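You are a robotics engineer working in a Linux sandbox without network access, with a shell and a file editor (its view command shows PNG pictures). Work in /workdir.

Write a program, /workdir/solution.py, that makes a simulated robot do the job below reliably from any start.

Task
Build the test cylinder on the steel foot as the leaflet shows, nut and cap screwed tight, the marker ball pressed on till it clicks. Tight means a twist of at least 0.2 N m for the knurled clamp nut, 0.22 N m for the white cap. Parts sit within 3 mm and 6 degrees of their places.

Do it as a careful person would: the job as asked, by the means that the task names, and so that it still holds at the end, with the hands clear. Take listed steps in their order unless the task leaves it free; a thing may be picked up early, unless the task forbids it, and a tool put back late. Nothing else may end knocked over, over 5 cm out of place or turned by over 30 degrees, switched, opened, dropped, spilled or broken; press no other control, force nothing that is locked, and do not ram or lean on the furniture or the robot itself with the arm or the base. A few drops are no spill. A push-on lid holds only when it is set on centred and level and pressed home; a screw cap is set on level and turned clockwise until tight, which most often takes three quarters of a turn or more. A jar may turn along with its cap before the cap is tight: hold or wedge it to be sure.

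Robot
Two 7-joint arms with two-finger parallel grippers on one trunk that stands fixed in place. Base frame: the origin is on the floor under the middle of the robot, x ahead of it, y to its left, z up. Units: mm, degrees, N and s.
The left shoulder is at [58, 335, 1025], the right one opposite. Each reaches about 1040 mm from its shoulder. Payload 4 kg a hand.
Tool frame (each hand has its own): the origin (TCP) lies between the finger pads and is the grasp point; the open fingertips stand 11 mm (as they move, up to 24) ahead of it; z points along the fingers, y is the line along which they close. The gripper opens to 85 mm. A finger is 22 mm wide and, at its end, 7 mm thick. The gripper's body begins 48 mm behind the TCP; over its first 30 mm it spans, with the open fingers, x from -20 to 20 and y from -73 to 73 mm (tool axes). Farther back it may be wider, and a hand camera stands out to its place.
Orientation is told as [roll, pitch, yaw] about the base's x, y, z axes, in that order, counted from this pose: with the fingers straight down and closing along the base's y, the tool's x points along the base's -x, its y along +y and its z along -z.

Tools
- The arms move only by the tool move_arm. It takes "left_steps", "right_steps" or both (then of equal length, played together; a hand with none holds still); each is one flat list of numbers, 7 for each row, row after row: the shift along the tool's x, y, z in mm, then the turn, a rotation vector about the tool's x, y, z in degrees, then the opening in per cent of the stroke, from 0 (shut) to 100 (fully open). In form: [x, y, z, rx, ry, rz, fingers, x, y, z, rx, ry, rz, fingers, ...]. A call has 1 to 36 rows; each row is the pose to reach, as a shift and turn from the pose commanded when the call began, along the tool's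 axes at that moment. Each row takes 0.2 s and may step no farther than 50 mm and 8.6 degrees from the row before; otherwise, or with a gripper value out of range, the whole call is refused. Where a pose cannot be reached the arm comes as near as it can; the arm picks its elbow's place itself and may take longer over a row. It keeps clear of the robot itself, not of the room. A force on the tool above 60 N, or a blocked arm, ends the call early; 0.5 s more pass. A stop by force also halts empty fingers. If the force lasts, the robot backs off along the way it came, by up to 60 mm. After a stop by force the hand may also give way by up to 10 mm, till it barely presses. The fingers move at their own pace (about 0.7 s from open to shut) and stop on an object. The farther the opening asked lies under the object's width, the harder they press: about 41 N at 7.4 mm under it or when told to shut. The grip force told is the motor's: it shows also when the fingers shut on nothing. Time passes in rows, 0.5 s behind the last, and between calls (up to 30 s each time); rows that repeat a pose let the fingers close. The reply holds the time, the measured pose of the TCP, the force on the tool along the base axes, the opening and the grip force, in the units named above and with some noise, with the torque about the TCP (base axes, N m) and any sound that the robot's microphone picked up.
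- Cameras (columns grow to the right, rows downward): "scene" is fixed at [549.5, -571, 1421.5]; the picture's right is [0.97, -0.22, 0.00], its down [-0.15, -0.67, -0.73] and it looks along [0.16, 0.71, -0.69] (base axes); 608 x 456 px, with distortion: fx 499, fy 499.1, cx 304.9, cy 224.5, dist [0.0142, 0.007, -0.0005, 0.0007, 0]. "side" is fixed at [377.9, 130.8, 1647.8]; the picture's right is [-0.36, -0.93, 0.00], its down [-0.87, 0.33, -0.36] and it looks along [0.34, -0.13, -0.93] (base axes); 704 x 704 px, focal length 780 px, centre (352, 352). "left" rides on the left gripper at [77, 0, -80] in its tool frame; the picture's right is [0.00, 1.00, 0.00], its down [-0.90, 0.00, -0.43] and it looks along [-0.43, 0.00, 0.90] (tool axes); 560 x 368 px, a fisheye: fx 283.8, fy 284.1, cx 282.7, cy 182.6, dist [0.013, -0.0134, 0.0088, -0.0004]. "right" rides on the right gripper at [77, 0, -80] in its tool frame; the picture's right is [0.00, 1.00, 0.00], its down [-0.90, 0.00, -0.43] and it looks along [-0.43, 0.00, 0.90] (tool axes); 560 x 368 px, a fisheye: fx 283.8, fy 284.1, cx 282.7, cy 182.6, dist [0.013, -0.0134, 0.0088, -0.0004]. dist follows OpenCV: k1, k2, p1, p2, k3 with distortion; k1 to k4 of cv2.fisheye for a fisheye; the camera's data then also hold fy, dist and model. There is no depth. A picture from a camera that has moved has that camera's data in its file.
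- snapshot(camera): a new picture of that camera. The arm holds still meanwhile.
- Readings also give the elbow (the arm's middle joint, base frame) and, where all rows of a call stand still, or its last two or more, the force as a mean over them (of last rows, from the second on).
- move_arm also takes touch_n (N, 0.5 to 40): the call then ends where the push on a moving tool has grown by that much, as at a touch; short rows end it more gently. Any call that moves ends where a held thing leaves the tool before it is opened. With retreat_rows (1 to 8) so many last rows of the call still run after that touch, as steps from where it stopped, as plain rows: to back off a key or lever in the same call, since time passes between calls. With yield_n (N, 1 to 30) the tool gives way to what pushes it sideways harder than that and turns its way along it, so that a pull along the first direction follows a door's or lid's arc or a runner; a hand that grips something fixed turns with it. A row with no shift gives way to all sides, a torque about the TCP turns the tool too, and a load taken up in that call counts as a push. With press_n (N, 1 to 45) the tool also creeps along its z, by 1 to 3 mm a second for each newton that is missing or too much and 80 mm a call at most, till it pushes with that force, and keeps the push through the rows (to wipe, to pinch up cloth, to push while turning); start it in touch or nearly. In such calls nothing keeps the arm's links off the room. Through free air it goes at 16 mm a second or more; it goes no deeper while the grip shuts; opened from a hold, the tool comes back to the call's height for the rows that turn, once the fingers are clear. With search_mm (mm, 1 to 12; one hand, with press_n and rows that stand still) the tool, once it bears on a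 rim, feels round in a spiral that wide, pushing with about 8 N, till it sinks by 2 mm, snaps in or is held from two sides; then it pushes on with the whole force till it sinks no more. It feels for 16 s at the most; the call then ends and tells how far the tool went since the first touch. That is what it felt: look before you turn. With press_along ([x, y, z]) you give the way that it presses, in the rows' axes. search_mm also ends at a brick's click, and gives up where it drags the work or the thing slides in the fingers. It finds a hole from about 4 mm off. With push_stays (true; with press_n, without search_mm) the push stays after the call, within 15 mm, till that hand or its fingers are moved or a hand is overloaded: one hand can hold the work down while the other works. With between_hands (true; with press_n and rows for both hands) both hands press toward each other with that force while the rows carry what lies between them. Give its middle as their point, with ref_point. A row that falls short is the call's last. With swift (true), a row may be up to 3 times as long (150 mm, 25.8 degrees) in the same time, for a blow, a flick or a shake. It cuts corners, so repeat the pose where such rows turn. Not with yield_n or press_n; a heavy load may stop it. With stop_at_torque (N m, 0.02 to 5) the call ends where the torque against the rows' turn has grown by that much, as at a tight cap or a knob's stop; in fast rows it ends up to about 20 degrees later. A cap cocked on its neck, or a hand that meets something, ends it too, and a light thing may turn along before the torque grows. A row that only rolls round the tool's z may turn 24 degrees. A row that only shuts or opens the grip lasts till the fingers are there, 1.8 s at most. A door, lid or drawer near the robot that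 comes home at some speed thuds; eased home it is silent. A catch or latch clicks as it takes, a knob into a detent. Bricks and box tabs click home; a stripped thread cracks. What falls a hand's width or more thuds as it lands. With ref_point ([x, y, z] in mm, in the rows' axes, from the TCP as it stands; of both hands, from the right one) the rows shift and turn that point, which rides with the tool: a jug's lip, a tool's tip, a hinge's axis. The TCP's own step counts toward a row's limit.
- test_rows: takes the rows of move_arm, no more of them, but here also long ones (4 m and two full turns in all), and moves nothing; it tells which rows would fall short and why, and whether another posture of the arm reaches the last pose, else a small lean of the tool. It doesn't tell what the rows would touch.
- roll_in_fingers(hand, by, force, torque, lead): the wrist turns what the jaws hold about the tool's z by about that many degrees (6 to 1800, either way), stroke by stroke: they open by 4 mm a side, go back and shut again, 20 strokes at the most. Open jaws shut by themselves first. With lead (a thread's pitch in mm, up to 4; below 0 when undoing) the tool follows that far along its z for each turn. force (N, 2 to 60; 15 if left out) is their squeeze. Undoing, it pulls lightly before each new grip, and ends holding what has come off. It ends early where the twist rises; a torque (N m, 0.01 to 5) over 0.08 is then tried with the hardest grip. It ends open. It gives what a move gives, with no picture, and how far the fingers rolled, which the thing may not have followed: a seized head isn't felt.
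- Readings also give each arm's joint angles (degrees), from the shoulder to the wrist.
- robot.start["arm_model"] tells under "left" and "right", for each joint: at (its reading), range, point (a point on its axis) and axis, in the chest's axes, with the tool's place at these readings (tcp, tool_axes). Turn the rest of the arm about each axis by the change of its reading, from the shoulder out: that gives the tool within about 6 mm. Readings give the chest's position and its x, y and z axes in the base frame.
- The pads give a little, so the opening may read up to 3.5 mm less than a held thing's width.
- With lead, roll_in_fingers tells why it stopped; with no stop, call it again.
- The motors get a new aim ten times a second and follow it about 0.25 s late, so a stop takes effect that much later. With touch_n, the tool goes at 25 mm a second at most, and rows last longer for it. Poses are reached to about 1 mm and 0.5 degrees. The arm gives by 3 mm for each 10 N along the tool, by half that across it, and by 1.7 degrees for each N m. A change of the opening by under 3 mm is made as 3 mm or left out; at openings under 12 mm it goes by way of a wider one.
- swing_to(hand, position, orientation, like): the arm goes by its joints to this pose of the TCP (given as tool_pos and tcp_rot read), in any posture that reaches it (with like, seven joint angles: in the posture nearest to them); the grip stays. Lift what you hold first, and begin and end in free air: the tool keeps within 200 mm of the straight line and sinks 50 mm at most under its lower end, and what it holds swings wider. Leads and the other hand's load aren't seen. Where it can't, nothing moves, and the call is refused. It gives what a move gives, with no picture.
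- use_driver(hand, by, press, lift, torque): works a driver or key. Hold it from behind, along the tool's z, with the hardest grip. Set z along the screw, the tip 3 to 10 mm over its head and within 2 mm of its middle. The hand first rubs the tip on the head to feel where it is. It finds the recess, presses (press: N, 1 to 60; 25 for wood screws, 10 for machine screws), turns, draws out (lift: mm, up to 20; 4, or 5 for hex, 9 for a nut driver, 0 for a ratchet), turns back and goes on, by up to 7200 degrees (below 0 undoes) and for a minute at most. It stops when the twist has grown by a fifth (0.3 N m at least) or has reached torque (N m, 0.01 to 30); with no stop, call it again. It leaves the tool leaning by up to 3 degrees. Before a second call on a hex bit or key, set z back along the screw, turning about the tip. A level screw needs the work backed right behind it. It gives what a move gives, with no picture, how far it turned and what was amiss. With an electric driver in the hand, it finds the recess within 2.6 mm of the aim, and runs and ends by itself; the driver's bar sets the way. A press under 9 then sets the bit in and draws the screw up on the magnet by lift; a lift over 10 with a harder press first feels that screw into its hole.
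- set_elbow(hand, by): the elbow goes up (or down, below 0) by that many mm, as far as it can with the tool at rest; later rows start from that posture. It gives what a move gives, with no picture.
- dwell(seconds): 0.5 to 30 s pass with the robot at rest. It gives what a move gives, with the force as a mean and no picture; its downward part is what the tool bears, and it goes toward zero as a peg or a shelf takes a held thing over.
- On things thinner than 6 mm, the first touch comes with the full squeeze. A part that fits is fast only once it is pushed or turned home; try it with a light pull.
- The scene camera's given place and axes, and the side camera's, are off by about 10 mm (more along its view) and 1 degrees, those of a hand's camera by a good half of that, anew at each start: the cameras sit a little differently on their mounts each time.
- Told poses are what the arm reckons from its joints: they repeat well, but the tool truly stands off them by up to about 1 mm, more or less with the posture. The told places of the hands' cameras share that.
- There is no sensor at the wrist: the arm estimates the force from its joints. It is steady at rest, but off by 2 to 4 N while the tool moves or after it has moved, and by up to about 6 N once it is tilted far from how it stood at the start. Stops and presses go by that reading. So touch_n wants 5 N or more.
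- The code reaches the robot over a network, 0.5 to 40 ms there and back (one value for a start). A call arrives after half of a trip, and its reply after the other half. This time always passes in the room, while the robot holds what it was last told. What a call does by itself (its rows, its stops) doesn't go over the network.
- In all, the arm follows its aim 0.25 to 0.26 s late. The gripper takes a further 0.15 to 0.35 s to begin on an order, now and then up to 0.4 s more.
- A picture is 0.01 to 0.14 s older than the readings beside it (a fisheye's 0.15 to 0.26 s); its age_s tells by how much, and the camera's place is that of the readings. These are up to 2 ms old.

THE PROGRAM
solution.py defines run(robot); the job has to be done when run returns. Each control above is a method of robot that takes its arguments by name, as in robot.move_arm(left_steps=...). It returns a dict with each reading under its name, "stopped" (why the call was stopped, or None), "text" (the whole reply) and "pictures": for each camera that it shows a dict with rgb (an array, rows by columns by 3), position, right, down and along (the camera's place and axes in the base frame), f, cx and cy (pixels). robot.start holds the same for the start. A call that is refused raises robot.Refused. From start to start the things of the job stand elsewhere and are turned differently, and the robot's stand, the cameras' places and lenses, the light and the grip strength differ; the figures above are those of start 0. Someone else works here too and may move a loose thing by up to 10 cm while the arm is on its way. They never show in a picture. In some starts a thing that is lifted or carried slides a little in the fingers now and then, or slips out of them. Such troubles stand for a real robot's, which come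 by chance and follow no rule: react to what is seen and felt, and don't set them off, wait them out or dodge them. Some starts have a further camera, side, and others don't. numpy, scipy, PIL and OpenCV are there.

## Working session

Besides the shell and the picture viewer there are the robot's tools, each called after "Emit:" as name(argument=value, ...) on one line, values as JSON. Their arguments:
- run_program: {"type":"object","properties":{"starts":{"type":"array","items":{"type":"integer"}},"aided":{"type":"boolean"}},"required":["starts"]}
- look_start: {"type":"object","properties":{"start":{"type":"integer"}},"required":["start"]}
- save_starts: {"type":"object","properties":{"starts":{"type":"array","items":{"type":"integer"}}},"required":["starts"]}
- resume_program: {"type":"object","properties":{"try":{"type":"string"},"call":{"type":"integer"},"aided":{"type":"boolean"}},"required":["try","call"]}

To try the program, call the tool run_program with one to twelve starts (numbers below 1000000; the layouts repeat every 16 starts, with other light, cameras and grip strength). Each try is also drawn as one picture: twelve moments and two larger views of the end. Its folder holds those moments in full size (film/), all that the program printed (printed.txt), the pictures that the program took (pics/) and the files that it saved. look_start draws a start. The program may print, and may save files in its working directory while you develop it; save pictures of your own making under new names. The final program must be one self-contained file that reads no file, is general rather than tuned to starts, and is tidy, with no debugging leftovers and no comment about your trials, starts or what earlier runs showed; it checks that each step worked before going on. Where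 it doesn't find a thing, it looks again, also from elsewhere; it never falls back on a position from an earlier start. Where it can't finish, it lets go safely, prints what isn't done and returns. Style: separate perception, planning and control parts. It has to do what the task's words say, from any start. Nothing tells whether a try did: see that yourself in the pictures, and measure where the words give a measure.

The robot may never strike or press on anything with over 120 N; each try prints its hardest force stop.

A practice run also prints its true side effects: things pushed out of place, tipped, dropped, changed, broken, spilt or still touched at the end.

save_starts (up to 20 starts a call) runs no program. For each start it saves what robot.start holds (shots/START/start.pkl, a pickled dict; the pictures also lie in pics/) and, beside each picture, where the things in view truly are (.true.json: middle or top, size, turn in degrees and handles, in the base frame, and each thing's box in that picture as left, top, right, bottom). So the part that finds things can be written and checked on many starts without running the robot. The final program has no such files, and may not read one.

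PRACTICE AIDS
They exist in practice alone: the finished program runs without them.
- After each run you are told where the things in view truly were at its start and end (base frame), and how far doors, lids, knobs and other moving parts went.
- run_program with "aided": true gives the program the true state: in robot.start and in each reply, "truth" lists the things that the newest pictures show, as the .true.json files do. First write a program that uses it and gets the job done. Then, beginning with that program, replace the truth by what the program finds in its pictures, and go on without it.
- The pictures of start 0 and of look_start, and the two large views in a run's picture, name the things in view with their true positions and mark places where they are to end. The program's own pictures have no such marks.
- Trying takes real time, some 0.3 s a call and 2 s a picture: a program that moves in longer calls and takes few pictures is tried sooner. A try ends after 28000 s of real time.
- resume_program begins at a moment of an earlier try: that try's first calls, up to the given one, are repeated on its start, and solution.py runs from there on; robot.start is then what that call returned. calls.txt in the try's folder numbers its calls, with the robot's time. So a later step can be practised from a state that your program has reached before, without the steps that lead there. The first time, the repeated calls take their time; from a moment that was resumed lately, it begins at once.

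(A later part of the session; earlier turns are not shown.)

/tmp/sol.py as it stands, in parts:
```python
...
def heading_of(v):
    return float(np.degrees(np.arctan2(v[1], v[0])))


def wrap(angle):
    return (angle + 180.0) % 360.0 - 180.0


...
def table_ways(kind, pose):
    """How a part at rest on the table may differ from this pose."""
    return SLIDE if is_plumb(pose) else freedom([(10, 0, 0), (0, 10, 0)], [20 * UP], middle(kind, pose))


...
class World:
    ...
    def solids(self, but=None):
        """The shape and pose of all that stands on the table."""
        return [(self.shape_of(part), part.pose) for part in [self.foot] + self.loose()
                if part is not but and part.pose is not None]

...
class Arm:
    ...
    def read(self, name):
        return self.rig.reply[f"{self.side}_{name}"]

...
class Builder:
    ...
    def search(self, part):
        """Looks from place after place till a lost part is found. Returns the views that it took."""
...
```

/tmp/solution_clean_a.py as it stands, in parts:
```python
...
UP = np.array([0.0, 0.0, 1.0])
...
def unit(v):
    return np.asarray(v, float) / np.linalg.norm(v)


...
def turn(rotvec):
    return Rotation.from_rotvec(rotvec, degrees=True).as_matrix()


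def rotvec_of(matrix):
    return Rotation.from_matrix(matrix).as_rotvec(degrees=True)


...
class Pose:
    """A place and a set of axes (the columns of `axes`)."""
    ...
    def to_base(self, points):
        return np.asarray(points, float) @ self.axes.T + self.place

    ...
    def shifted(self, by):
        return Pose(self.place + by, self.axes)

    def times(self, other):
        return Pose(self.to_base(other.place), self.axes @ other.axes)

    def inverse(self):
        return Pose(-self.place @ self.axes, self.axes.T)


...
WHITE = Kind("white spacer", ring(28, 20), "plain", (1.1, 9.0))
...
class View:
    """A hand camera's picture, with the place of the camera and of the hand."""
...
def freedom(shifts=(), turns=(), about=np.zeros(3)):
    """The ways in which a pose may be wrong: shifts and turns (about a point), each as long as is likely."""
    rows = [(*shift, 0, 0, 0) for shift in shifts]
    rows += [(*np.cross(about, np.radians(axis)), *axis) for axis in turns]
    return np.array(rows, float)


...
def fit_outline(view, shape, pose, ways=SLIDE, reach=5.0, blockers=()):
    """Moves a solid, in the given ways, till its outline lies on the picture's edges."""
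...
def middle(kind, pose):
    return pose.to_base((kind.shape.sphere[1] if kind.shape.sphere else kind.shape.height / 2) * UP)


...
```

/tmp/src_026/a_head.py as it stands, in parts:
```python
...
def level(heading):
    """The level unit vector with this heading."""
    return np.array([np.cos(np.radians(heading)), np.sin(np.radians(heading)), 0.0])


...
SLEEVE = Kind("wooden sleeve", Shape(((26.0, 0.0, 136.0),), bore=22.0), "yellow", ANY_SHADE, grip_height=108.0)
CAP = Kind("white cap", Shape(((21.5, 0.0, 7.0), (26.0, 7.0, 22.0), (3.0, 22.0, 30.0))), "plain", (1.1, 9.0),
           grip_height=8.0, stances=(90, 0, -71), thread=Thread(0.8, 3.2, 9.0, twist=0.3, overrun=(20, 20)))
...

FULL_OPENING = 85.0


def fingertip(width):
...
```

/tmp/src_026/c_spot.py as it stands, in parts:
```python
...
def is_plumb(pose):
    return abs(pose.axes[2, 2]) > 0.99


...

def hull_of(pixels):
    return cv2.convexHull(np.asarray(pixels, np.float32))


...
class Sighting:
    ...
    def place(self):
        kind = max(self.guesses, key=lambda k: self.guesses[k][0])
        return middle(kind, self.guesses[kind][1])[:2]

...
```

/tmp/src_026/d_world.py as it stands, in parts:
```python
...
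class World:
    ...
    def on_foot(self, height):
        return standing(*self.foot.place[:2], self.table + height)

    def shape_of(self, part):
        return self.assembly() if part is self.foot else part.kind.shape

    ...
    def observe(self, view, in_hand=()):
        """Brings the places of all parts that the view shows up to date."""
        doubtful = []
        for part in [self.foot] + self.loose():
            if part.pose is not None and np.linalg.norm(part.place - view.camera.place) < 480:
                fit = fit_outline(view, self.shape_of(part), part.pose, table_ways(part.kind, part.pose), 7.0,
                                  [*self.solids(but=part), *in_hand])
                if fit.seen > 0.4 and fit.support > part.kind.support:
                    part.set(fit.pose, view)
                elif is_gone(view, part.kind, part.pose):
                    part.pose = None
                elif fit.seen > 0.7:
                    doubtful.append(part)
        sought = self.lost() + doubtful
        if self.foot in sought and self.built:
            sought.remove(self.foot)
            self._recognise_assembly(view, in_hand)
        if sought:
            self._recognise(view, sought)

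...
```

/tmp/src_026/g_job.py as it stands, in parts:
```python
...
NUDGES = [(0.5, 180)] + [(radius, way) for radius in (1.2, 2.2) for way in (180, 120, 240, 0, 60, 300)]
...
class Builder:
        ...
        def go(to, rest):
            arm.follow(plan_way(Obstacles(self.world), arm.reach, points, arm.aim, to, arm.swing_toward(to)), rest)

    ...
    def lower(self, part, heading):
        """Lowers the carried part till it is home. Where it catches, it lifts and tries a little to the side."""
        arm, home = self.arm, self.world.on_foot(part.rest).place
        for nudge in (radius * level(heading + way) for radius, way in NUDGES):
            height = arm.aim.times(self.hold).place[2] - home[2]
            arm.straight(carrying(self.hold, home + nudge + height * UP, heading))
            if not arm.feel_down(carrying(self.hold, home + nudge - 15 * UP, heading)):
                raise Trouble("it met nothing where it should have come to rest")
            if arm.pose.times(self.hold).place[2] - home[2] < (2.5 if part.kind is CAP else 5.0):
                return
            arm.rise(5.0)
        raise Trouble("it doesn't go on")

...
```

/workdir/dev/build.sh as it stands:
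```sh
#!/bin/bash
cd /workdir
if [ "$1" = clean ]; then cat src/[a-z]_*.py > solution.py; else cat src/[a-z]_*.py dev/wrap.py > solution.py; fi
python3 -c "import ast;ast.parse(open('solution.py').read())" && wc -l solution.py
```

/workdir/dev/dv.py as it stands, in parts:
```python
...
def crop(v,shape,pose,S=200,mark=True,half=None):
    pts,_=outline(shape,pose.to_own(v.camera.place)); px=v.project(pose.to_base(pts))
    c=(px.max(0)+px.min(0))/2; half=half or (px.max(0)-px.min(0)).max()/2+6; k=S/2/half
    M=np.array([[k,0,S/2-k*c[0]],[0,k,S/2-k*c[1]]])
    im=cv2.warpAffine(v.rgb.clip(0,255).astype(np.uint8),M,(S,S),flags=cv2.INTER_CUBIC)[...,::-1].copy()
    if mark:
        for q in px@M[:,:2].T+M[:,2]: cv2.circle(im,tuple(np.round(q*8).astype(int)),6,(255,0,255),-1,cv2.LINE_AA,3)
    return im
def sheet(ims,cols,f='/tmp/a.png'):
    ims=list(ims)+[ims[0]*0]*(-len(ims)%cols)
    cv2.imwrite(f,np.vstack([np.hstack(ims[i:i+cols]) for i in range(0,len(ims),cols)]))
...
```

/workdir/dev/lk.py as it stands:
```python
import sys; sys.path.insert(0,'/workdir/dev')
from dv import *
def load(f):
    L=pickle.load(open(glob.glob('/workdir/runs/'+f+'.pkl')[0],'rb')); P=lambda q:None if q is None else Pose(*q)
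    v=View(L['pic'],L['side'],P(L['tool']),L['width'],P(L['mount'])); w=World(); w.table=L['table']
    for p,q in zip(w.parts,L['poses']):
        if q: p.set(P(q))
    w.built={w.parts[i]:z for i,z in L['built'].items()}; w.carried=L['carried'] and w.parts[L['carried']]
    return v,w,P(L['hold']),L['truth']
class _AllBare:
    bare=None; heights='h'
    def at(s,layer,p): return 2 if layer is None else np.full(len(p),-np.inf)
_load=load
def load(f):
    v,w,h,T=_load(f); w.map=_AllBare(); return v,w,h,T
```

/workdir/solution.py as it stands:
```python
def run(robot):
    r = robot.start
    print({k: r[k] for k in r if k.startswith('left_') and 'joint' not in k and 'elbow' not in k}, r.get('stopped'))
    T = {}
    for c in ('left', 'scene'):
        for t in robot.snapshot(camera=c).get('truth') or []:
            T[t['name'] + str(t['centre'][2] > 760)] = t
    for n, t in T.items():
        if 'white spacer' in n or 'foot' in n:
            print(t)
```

```bash
cd /workdir; cp /tmp/solution_clean_a.py solution.py; grep -n "hold_in" runs/027_start114/log.txt | head -12; cat > /tmp/w114.py <<'E'
import sys,json; sys.path.insert(0,'/workdir/dev')
from lk import *
from PIL import Image
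for f in sorted(glob.glob('/workdir/runs/027_start114/look*.pkl')):
    L=pickle.load(open(f,'rb'))
    if L['carried']==2: break
v0,w,h,T=load(f[14:-4]); print(f,h.place,h.axes)
mount=v0.tool.inverse().times(v0.camera)
def view(n,width):
    J=json.load(open(f'/workdir/runs/026_start114/pics/{n}.json')); J['rgb']=np.array(Image.open(f'/workdir/runs/026_start114/pics/{n}.png').convert('RGB'))
    told=Pose(np.array(J['position']),Rotation.from_matrix(np.column_stack([J['right'],J['down'],J['along']])).as_matrix())
    return View(J,'left',told.times(v0.told_mount.inverse()),width,mount)
ims=[]
kind=WHITE
for n in ('058_left','061_left','127_left','131_left'):
    v=view(n,27.5); hold=h
    x, y, z = v.tool.axes.T
    pose = v.tool.times(hold)
    sight = unit(middle(kind, pose) - v.camera.place)
    still = fit_outline(v, kind.shape, pose, freedom([2 * np.cross(y, sight), y, 0.1 * sight]), 4.0)
    ways = freedom([6 * x, y, 6 * z], [10 * y, 3 * z], middle(kind, pose))
    def show(t,f): 
        hh=v.tool.inverse().times(f.pose); print(' ',n,t,round(f.support,2),middle(kind,hh)-middle(kind,hold),rotvec_of(hh.axes@hold.axes.T))
    show('still',still)
    best=None
    for depth, reach in ((0, 4.0), (0, 16.0), (10, 16.0)):
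        show(f'slid{depth},{reach}',fit_outline(v, kind.shape, pose.shifted(depth * sight), ways, reach))
    for a in (-8,-4,4,8):
        c=pose.to_base(20*UP); R=turn(a*y); p=Pose(c+R@(pose.place-c),R@pose.axes)
        f=fit_outline(v, kind.shape, p, ways, 4.0); show(f'tilt{a}',f)
        if best is None or f.support>best.support: best=f
    ims+= [crop(v,kind.shape,still.pose,330), crop(v,kind.shape,best.pose,330)]
sheet(ims,4)
E
python3 /tmp/w114.py
```

```text
46:    hold_in d[-0.1  0.7 -0.1] a0.0 [582.  396.4 920. ] err[ 0.  -0.6 -1. ]
51:    hold_in d[-0.  0. -0.] a0.0 [675.2 436.6 907. ] err[ 1.2 -0.4 -1. ]
88:    hold_in d[0.3 0.7 0.2] a0.0 [575.  445.1 921.9] err[ 0.  -0.9 -1.1]
93:    hold_in d[-0.  0. -0.] a0.0 [675.  436.1 909.2] err[ 0.  -0.9 -0.8]
130:    hold_in d[0.2 0.6 0.2] a0.0 [581.4 392.6 919.1] err[ 0.4 -0.4 -0.9]
135:    hold_in d[0. 0. 0.] a0.0 [675.  436.2 906.7] err[-0.  -0.8 -1.3]
170:    hold_in d[0.3 0.7 0.2] a0.0 [582.4 393.1 921.8] err[ 0.4 -0.9 -1.2]
175:    hold_in d[ 0.  0. -0.] a0.0 [676.3 437.2 910. ] err[ 0.3 -0.8 -1. ]
210:    hold_in d[0.2 0.7 0.2] a0.0 [582.6 394.2 919.4] err[ 0.6 -0.8 -0.6]
215:    hold_in d[-0.  0. -0.] a0.0 [675.9 436.8 907.2] err[ 0.9 -1.2 -0.8]
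280:    hold_in d[0.  0.7 0. ] a0.0 [574.8 446.3 918.9] err[-0.2 -0.7 -1.1]
285:    hold_in d[-0.1 -0.1 -0.1] a0.0 [676.2 435.8 907.7] err[ 0.2 -1.2 -1.3]
/workdir/runs/027_start114/look048.pkl [-12.88   0.01  24.72] [[ 0.59 -0.38  0.71]
 [-0.54 -0.84 -0.  ]
 [ 0.6  -0.38 -0.71]]
  058_left still 0.73 [-1.05  0.61 -0.81] [-0.  0. -0.]
  058_left slid0,4.0 0.76 [-1.55  0.62 -0.15] [-0.    1.01  0.23]
  058_left slid0,16.0 0.76 [-1.55  0.62 -0.15] [-0.    1.01  0.23]
  058_left slid10,16.0 0.56 [-7.21  0.65  5.53] [-0.    1.35  0.36]
  058_left tilt-8 0.42 [-1.85  0.12 -1.75] [ 0.09 -5.16  1.22]
  058_left tilt-4 0.36 [-7.43  0.75  4.12] [0.02 0.81 0.45]
  058_left tilt4 0.84 [-1.43  0.62  0.63] [-0.02  4.67  0.48]
  058_left tilt8 0.71 [-2.44  0.59  1.06] [-0.04  4.98  0.62]
  061_left still 0.75 [-0.94  0.56 -0.73] [-0.  0. -0.]
  061_left slid0,4.0 0.75 [-1.65  0.41  0.19] [ 0.    0.52 -0.21]
  061_left slid0,16.0 0.75 [-1.65  0.41  0.19] [ 0.    0.52 -0.21]
  061_left slid10,16.0 0.74 [-4.19  0.33  2.71] [-0.   -0.54 -0.26]
  061_left tilt-8 0.71 [-0.87  0.64 -3.72] [-0.03 -9.97 -0.43]
  061_left tilt-4 0.62 [-2.36  0.51 -0.21] [ 0.   -1.39  0.13]
  061_left tilt4 0.81 [-1.78  0.62  0.71] [-0.    3.16  0.07]
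  061_left tilt8 0.69 [-1.82  0.67  1.25] [-0.03  6.22  0.42]
  127_left still 0.77 [1.27 0.63 0.99] [-0. -0. -0.]
  127_left slid0,4.0 0.84 [-0.03  0.78  2.92] [-0.    1.1  -0.86]
  127_left slid0,16.0 0.86 [-0.22  0.64  3.32] [ 0.    1.66 -0.33]
  127_left slid10,16.0 0.83 [-0.94  0.43  4.44] [ 0.    0.97 -0.51]
  127_left tilt-8 0.69 [-1.07  0.19  1.12] [ 0.15 -4.7   2.1 ]
  127_left tilt-4 0.84 [-0.01  0.62  2.22] [ 0.01 -1.03  0.23]
  127_left tilt4 0.71 [0.13 0.52 3.92] [-0.01  4.4   0.35]
  127_left tilt8 0.76 [0.61 0.58 4.02] [-0.02  7.72  0.27]
  131_left still 0.82 [1.21 0.81 0.94] [-0. -0. -0.]
  131_left slid0,4.0 0.83 [-0.22  0.75  2.33] [ 0.   -2.67 -0.45]
  131_left slid0,16.0 0.83 [-0.22  0.75  2.33] [ 0.   -2.67 -0.45]
  131_left slid10,16.0 0.89 [-0.74  0.68  3.98] [ 0.    0.61 -0.28]
  131_left tilt-8 0.55 [ 0.37  0.61 -1.26] [  0.05 -10.83   0.74]
  131_left tilt-4 0.88 [-0.03  0.76  2.15] [-0.02 -2.34 -0.69]
  131_left tilt4 0.43 [-0.96  0.66  3.86] [-0.01  1.18  0.19]
  131_left tilt8 0.79 [0.66 0.54 4.14] [-0.06  8.36  0.83]
```

```bash
cd /workdir; cat > /tmp/bh.py <<'E'
import sys; sys.path.insert(0,'/workdir/dev')
from lk import *
for d in sorted(glob.glob('/workdir/runs/01[4589]*')+glob.glob('/workdir/runs/02[47]*')):
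    o=[]
    for f in sorted(glob.glob(d+'/look*.pkl')):
        L=pickle.load(open(f,'rb'))
        t=[t for t in L['truth'] or [] if t['name']=='marker ball']
        if L['poses'][10] is None or not t or t[0]['centre'][2]>756 or L['carried']==10: continue
        p=Pose(*L['poses'][10]); e=wrap(heading_of(p.axes[:,2])-t[0]['yaw']+180)
        o.append(round(e))
    if o: print(d[14:],len(o),'first',o[0],'range',min(o),max(o),'last',o[-3:])
E
python3 /tmp/bh.py
```

```text
014_start1 55 first 5 range -122 5 last [4, -121, -122]
014_start11 60 first -1 range -106 177 last [177, 48, 48]
014_start2 57 first -4 range -4 12 last [3, 3, 4]
014_start5 57 first 1 range -7 1 last [-5, -4, -3]
015_start6 56 first 1 range -4 2 last [-1, 0, 0]
015_start7 57 first 2 range -1 2 last [1, 1, 0]
015_start8 56 first 1 range -4 3 last [0, 0, 0]
015_start9 58 first 1 range -1 22 last [1, 21, 22]
018_start0 54 first 1 range -9 8 last [-9, 0, 0]
018_start10 57 first 0 range -5 0 last [-1, -1, -1]
018_start3 53 first 0 range -6 4 last [-1, -1, 0]
018_start4 52 first 0 range -2 6 last [0, 1, 0]
019_start12 53 first 0 range -3 1 last [-1, 0, 0]
019_start13 56 first -1 range -6 2 last [-1, -1, 0]
019_start14 56 first 2 range -4 4 last [0, 0, 1]
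019_start15 53 first 0 range -1 3 last [-1, -1, 0]
024_start17 56 first 1 range -3 3 last [-1, 2, -1]
024_start18 62 first 2 range -1 2 last [-1, -1, 0]
024_start21 57 first 0 range -2 74 last [66, 66, 67]
024_start22 53 first 0 range -1 2 last [0, 0, 1]
024_start23 53 first 0 range -1 1 last [1, 1, 0]
024_start24 56 first 0 range -2 5 last [0, 0, 0]
024_start25 53 first 1 range -3 2 last [0, 0, 1]
024_start27 53 first 0 range -5 0 last [0, 0, 0]
027_start113 57 first 0 range -6 4 last [-1, 2, 0]
027_start114 61 first 1 range -2 1 last [-2, -2, 0]
```

```bash
cd /workdir; cat > /tmp/lo.py <<'E'
import glob,re,collections
C=collections.defaultdict(list)
for d in sorted(glob.glob('/workdir/runs/01[4589]*')+glob.glob('/workdir/runs/02[47]*')):
    cur=None
    for l in open(d+'/log.txt'):
        if l.startswith('>lower'): cur=[]; name=l[7:].strip()
        elif l.startswith(('>','<')) and cur is not None:
            if len(cur)>1: print(d[14:],name,[round(z-cur[-1]) for z in cur])
            C[name].append(len(cur)); cur=None
        elif cur is not None and 'touch_n' in l:
            cur.append(float(re.search(r' p\[([^\]]*)\]',l).group(1).split(',')[2]))
for k,v in C.items(): print(k,collections.Counter(v))
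E
python3 /tmp/lo.py
cat > /tmp/bt.py <<'E'
import sys; sys.path.insert(0,'/workdir/dev')
from lk import *
from multiprocessing import Pool
def swiv(kind,pose,by):
    c,R=middle(kind,pose),turn(by*UP); return Pose(c+R@(pose.place-c),R@pose.axes)
def one(d):
    V={'old':None,'multi':None,'near':None,'off+12':None,'off-12':None}; E={k:[] for k in V}
    for f in sorted(glob.glob(d+'/look*.pkl')):
        L=pickle.load(open(f,'rb'))
        if L['carried']==10: break
        t=[t for t in L['truth'] or [] if t['name']=='marker ball']
        if L['poses'][10] is None or not t: continue
        p0=Pose(*L['poses'][10]); dist=np.linalg.norm(middle(BALL,p0)-L['pic']['position'])
        if abs(wrap(heading_of(p0.axes[:,2])-t[0]['yaw']+180))>15 or np.linalg.norm(p0.to_base(17.5*UP)-t[0]['centre'])>8: break
        if dist>480: continue
        v,w,h,T=load(f[14:-4]); bl=w.solids(but=w.parts[10])+([(w.carried.kind.shape,v.tool.times(h))] if w.carried else [])
        for k in V:
            p=V[k] or p0
            if k.startswith('off'):
                if dist>260: continue
                p=swiv(BALL,p0,wrap(t[0]['yaw']+180-heading_of(p0.axes[:,2]))+int(k[3:]))
            sw=(0,) if k=='old' or (k!='multi' and dist>260) else (0,6,-6,12,-12,18,-18)
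            fit=max((fit_outline(v,BALL.shape,q,table_ways(BALL,q),7.0,bl) for q in (swiv(BALL,p,s) for s in sw)),key=lambda f:f.support)
            if fit.seen>0.4 and fit.support>BALL.support: p=fit.pose
            V[k]=p; E[k].append(round(wrap(heading_of(p.axes[:,2])-t[0]['yaw']+180)))
    return d[14:]+' '+' | '.join(f'{k} max{max(map(abs,e))} last{e[-2:]}' for k,e in E.items() if e)
with Pool(4) as P:
    for r in P.imap(one,sorted(glob.glob('/workdir/runs/01[4589]*')+glob.glob('/workdir/runs/02[47]*'))): print(r,flush=True)
E
nproc; time python3 /tmp/bt.py
```

```text
014_start1 marker ball [3, 2, 0, 0]
014_start2 red damper [71, 72, 70, 70, 69, 8, 0]
014_start2 marker ball [8, 0]
014_start5 red damper [71, 72, 0]
015_start6 red damper [62, 62, 0]
015_start7 red damper [71, 72, 0]
015_start8 white spacer [81, 0]
015_start8 red damper [92, 92, 72, 71, 72, 71, 72, 72, 72, 0]
015_start8 black spacer [27, 27, 0]
019_start15 black spacer [28, 0]
024_start17 white spacer [91, 0]
024_start17 red damper [71, 0]
024_start18 black spacer [37, 0]
024_start22 black spacer [28, 0]
024_start24 black spacer [37, 0]
024_start25 black spacer [28, 0]
027_start113 black spacer [27, 0]
027_start114 wooden sleeve [107, 8, 0]
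brass weight Counter({1: 52})
white spacer Counter({1: 24, 2: 2})
red damper Counter({1: 20, 3: 3, 7: 1, 10: 1, 2: 1})
blue logger Counter({1: 26})
black spacer Counter({1: 19, 2: 6, 3: 1})
knurled clamp nut Counter({1: 26})
wooden sleeve Counter({1: 25, 3: 1})
white cap Counter({1: 25})
marker ball Counter({1: 6, 4: 1, 2: 1})
2
014_start1 old max5 last[5, 5] | multi max5 last[5, 5] | near max5 last[5, 5] | off+12 max12 last[12, 12] | off-12 max12 last[-12, -12]
014_start11 old max6 last[-5, -5] | multi max33 last[33, 33] | near max6 last[-5, -5] | off+12 max12 last[12, 12] | off-12 max12 last[-12, -12]
014_start2 old max4 last[-4, -4] | multi max4 last[-4, -4] | near max4 last[-4, -4] | off+12 max12 last[12, 12] | off-12 max12 last[-12, -12]
014_start5 old max3 last[3, 3] | multi max6 last[-6, -6] | near max3 last[3, 3] | off+12 max12 last[12, 12] | off-12 max12 last[-12, -12]
015_start6 old max4 last[0, 1] | multi max13 last[1, 0] | near max4 last[0, 1] | off+12 max12 last[0, 1] | off-12 max12 last[0, 1]
015_start7 old max2 last[0, 0] | multi max2 last[0, 0] | near max2 last[0, 0] | off+12 max12 last[0, 0] | off-12 max12 last[0, 0]
015_start8 old max5 last[0, 0] | multi max21 last[0, 0] | near max5 last[0, 0] | off+12 max1 last[0, 0] | off-12 max1 last[0, 0]
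015_start9 old max1 last[1, 1] | multi max17 last[1, 1] | near max1 last[1, 1] | off+12 max12 last[1, 1] | off-12 max12 last[1, 1]
018_start0 old max9 last[0, -9] | multi max56 last[-44, -56] | near max8 last[-2, 0] | off+12 max12 last[12, 12] | off-12 max30 last[-12, -12]
018_start10 old max5 last[-1, 0] | multi max16 last[-1, 0] | near max16 last[-1, 0] | off+12 max31 last[-1, 0] | off-12 max16 last[-1, 0]
018_start3 old max5 last[0, 0] | multi max10 last[0, 0] | near max6 last[0, 0] | off+12 max12 last[0, 0] | off-12 max12 last[0, 0]
018_start4 old max6 last[0, 0] | multi max9 last[0, 0] | near max6 last[0, 0] | off+12 max12 last[0, -1] | off-12 max12 last[0, -1]
019_start12 old max3 last[0, -1] | multi max21 last[0, 0] | near max3 last[0, -1] | off+12 max12 last[0, 0] | off-12 max12 last[0, 0]
019_start13 old max7 last[0, 0] | multi max22 last[0, 0] | near max10 last[0, 0] | off+12 max12 last[0, 0] | off-12 max12 last[0, 0]
019_start14 old max4 last[1, 1] | multi max11 last[1, 0] | near max4 last[1, 1] | off+12 max12 last[1, 0] | off-12 max12 last[1, 0]
019_start15 old max2 last[0, 0] | multi max1 last[0, 0] | near max2 last[0, 0] | off+12 max12 last[0, 0] | off-12 max12 last[0, 0]
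024_start17 old max4 last[-1, -1] | multi max23 last[-1, 0] | near max4 last[-1, -1] | off+12 max12 last[-1, 0] | off-12 max12 last[-1, 0]
024_start18 old max4 last[0, 0] | multi max20 last[0, 0] | near max4 last[0, 0] | off+12 max12 last[0, 0] | off-12 max12 last[0, 0]
024_start21 old max2 last[0, 0] | multi max17 last[0, 0] | near max2 last[0, 0] | off+12 max12 last[0, -1] | off-12 max12 last[0, -1]
024_start22 old max1 last[1, 1] | multi max5 last[1, 1] | near max1 last[1, 1] | off+12 max12 last[1, 1] | off-12 max12 last[1, 1]
024_start23 old max1 last[0, 0] | multi max1 last[0, 0] | near max1 last[0, 0] | off+12 max2 last[0, 0] | off-12 max2 last[0, 0]
024_start24 old max5 last[0, 0] | multi max18 last[0, 0] | near max6 last[0, 0] | off+12 max1 last[0, 0] | off-12 max1 last[0, 0]
024_start25 old max2 last[1, 0] | multi max9 last[1, 0] | near max9 last[1, 0] | off+12 max12 last[1, 0] | off-12 max12 last[1, 0]
024_start27 old max4 last[0, 0] | multi max10 last[0, 0] | near max4 last[0, 0] | off+12 max12 last[0, 0] | off-12 max12 last[0, 0]
027_start113 old max6 last[0, 0] | multi max13 last[0, 0] | near max6 last[0, 0] | off+12 max12 last[0, 0] | off-12 max12 last[0, 0]
027_start114 old max1 last[0, 0] | multi max2 last[0, 0] | near max15 last[0, 0] | off+12 max12 last[0, 0] | off-12 max12 last[0, 0]
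real	1m9.811s
user	2m12.470s
sys	0m2.731s
```

```bash
cd /workdir; python3 - <<'E'
def sub(f,a,b):
    s=open(f).read(); assert s.count(a)==1,(f,a); open(f,'w').write(s.replace(a,b))
sub('src/c_spot.py','''def hull_of(pixels):''','''def fit_at_rest(view, kind, shape, pose, blockers):
    """Fits a part that rests near a pose. If it lies close under the hand, several headings are tried."""
    centre = middle(kind, pose)
    is_close = np.linalg.norm(centre - view.tool.place) < 130
    spins = [turn(angle * UP) for angle in ((0, 6, -6, 12, -12, 18, -18) if is_close and not is_plumb(pose) else (0,))]
    starts = [Pose(centre + spin @ (pose.place - centre), spin @ pose.axes) for spin in spins]
    return max((fit_outline(view, shape, start, table_ways(kind, start), 7.0, blockers) for start in starts),
               key=lambda fit: fit.support)


def hull_of(pixels):''')
sub('src/d_world.py','''                fit = fit_outline(view, self.shape_of(part), part.pose, table_ways(part.kind, part.pose), 7.0,
                                  [*self.solids(but=part), *in_hand])
''','''                fit = fit_at_rest(view, part.kind, self.shape_of(part), part.pose, [*self.solids(but=part), *in_hand])
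''')
sub('src/a_head.py','''
FULL_OPENING = 85.0
''','''SHANK = 122.0       # up to this height the foot's rod is smooth

FULL_OPENING = 85.0
''')
sub('src/g_job.py','''        """Lowers the carried part till it is home. Where it catches, it lifts and tries a little to the side."""
        arm, home = self.arm, self.world.on_foot(part.rest).place
        for nudge in (radius * level(heading + way) for radius, way in NUDGES):
''','''        """Lowers the carried part till it is home. Where it catches, it lifts and tries a little to the side.

        A ring that has tilted in the fingers binds on the smooth rod; from there it slides home once it is let go.
        """
        arm, home = self.arm, self.world.on_foot(part.rest).place
        for tries, nudge in enumerate(radius * level(heading + way) for radius, way in NUDGES):
''')
sub('src/g_job.py','''            if arm.pose.times(self.hold).place[2] - home[2] < (2.5 if part.kind is CAP else 5.0):
                return
''','''            short = arm.pose.times(self.hold).place[2] - home[2]
            binds = tries > 0 and part.kind is not SLEEVE and part.rest + short < SHANK - 5
            if binds or short < (2.5 if part.kind is CAP else 5.0):
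                return
''')
E
sed -n '/^LEAFLET/,/^FULL/p' src/a_head.py
cat > /tmp/tilt.py <<'E'
_LAST = 6
_lu = Builder.line_up
_TILTS = iter([6, -5, 7, -6, 9, -9, 0, 0, 0, 0, 0, 0])
def _lu2(b, part):
    h = _lu(b, part); c = middle(part.kind, b.hold); R = turn((0, next(_TILTS), 0))
    b.hold = Pose(c + R @ (b.hold.place - c), R @ b.hold.axes)
    return h
Builder.line_up = _lu2
E
python3 dev/res.py 027_start114 1 /tmp/tilt.py
```

```text
LEAFLET = ((FOOT, 0), (BRASS, 26), (WHITE, 41), (RED, 61), (BLUE, 75), (BLACK, 95), (BRASS, 110),
           (NUT, 125), (SLEEVE, 18), (CAP, 147), (BALL, 169))
SHANK = 122.0       # up to this height the foot's rod is smooth

FULL_OPENING = 85.0
resume 027_start114 call 19
```

Emit:
resume_program(try="027_start114", call=19, aided=true)

```text
start 114: the program ran to its end; ended at 199 s after 129 calls; force stops 0; side effects: none; picture: runs/030_start114/film.png
truly, at the start (base frame, mm): steel foot middle [674.0, 436.0, 817.0], turned 11.0 degrees; brass weight middle [689.0, 78.0, 747.0], turned -154.0 degrees; white spacer middle [610.0, -18.0, 750.0], turned -69.0 degrees; red damper middle [761.0, 133.0, 747.0], turned -73.0 degrees; blue logger middle [771.0, 324.0, 750.0], turned -57.0 degrees; black spacer middle [745.0, 470.0, 747.0], turned 120.0 degrees; brass weight middle [808.0, 71.0, 747.0], turned -180.0 degrees; wooden sleeve middle [636.0, -172.0, 808.0], turned -177.0 degrees; knurled clamp nut middle [605.0, 74.0, 747.0], turned 177.0 degrees; white cap middle [594.0, 424.0, 755.0], turned 105.0 degrees; marker ball middle [642.0, 158.0, 752.0], turned 155.0 degrees
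truly, at the end (base frame, mm): steel foot middle [673.0, 436.0, 817.0], turned 10.0 degrees; brass weight middle [673.0, 436.0, 773.0], turned 177.0 degrees; white spacer middle [673.0, 436.0, 791.0], turned -74.0 degrees; red damper middle [673.0, 436.0, 808.0], turned 30.0 degrees; blue logger middle [673.0, 436.0, 825.0], turned -52.0 degrees; black spacer middle [673.0, 436.0, 842.0], turned -163.0 degrees; brass weight middle [673.0, 436.0, 857.0], turned -135.0 degrees; wooden sleeve middle [636.0, -172.0, 808.0], turned -177.0 degrees; knurled clamp nut middle [605.0, 74.0, 747.0], turned 177.0 degrees; white cap middle [594.0, 424.0, 755.0], turned 105.0 degrees; marker ball middle [642.0, 158.0, 752.0], turned 155.0 degrees; sensor board middle [580.0, -590.0, 747.0], turned -96.0 degrees; processor module middle [595.0, -505.0, 749.0], turned -90.0 degrees
Not done: knurled clamp nut, wooden sleeve, white cap, marker ball
```

```bash
cd /workdir; awk '/^>lower/{p=1} /^>inspect/{p=0} p' runs/030_start114/log.txt | grep -E "^>lower|touch_n|thud|sound|heard|^<" | sed -E 's/\| l n[0-9]+ \[[^]]*\]//; s/ w[0-9.]+ g.*q\[[^]]*\]//' | cut -c1-200; grep -c . runs/030_start114/log.txt; grep -i "thud\|sound" runs/030_start114/log.txt | cut -c1-400
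```

```text
>lower brass weight 
  #15 t=48.0 {'touch_n': 7.0}  p[668.9,436.8,791.8] r[-0.2,39.4,174.2] F[0.8,1.9,-0.8] T[-0.24,-0.17,-0.36] STOP<stopped in row 30 (left hand): the force on the tool changed by as much as was asked; t
>lower white spacer 
  #34 t=74.5 {'touch_n': 7.0}  p[664.9,437.3,878.4] r[-0.6,49.7,173.6] F[-1.1,1.6,-1.4] T[0.01,-0.04,-0.28] STOP<stopped in row 11 (left hand): the force on the tool changed by as much as was asked; t
  #37 t=78.9 {'touch_n': 7.0}  p[663.9,437.8,877.3] r[-0.5,50.0,173.6] F[0.3,3.3,-2.8] T[-0.11,-0.24,-0.59] STOP<stopped in row 4 (left hand): the force on the tool changed by as much as was asked; th
>lower red damper 
  #56 t=105.0 {'touch_n': 7.0}  p[669.8,433.3,874.1] r[-0.2,38.3,-155.7] F[0.3,1.6,-4.4] T[-0.01,-0.15,-0.13] STOP<stopped in row 13 (left hand): the force on the tool changed by as much as was asked;
  #59 t=107.8 {'touch_n': 7.0}  p[668.8,433.3,873.4] r[-0.2,38.2,-156.2] F[-0.3,2.8,-4.9] T[-0.18,-0.31,-0.26] STOP<stopped in row 4 (left hand): the force on the tool changed by as much as was asked;
>lower blue logger 
  #78 t=131.4 {'touch_n': 7.0}  p[662.6,433.7,878.9] r[0.3,51.0,-170.7] F[1.6,1.1,-1.3] T[0.02,0.17,-0.18] STOP<stopped in row 12 (left hand): the force on the tool changed by as much as was asked; th
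  #81 t=134.2 {'touch_n': 7.0}  p[662.4,433.6,879.2] r[0.3,51.0,-170.3] F[-1.1,1.8,-2.9] T[-0.23,-0.32,-0.29] STOP<stopped in row 4 (left hand): the force on the tool changed by as much as was asked; 
>lower black spacer 
  #99 t=162.3 {'touch_n': 7.0}  p[665.5,434.0,863.2] r[0.0,36.3,-170.6] F[0.4,1.5,0.1] T[-0.21,-0.06,-0.28] STOP<stopped in row 16 (left hand): the force on the tool changed by as much as was asked; t
>lower brass weight 
  #118 t=187.7 {'touch_n': 7.0}  p[663.8,431.4,886.8] r[-0.2,54.0,-155.9] F[-0.2,1.4,-2.9] T[0.09,-0.26,-0.27] STOP<stopped in row 10 (left hand): the force on the tool changed by as much as was asked
  #121 t=190.5 {'touch_n': 7.0}  p[663.5,431.7,885.1] r[0.0,54.0,-155.9] F[-1.8,0.6,-5.1] T[-0.03,-0.46,-0.43] STOP<stopped in row 4 (left hand): the force on the tool changed by as much as was asked;
  #124 t=193.7 {'touch_n': 7.0}  p[663.5,432.6,873.8] r[0.0,54.1,-155.9] F[-0.2,-0.1,-4.1] T[0.0,-0.41,-0.26] STOP<stopped in row 6 (left hand): the force on the tool changed by as much as was asked; 
270
```

```bash
cd /workdir; dev/build.sh; rm -rf /tmp/src_031; cp -r src /tmp/src_031
```

```text
2134 solution.py
```

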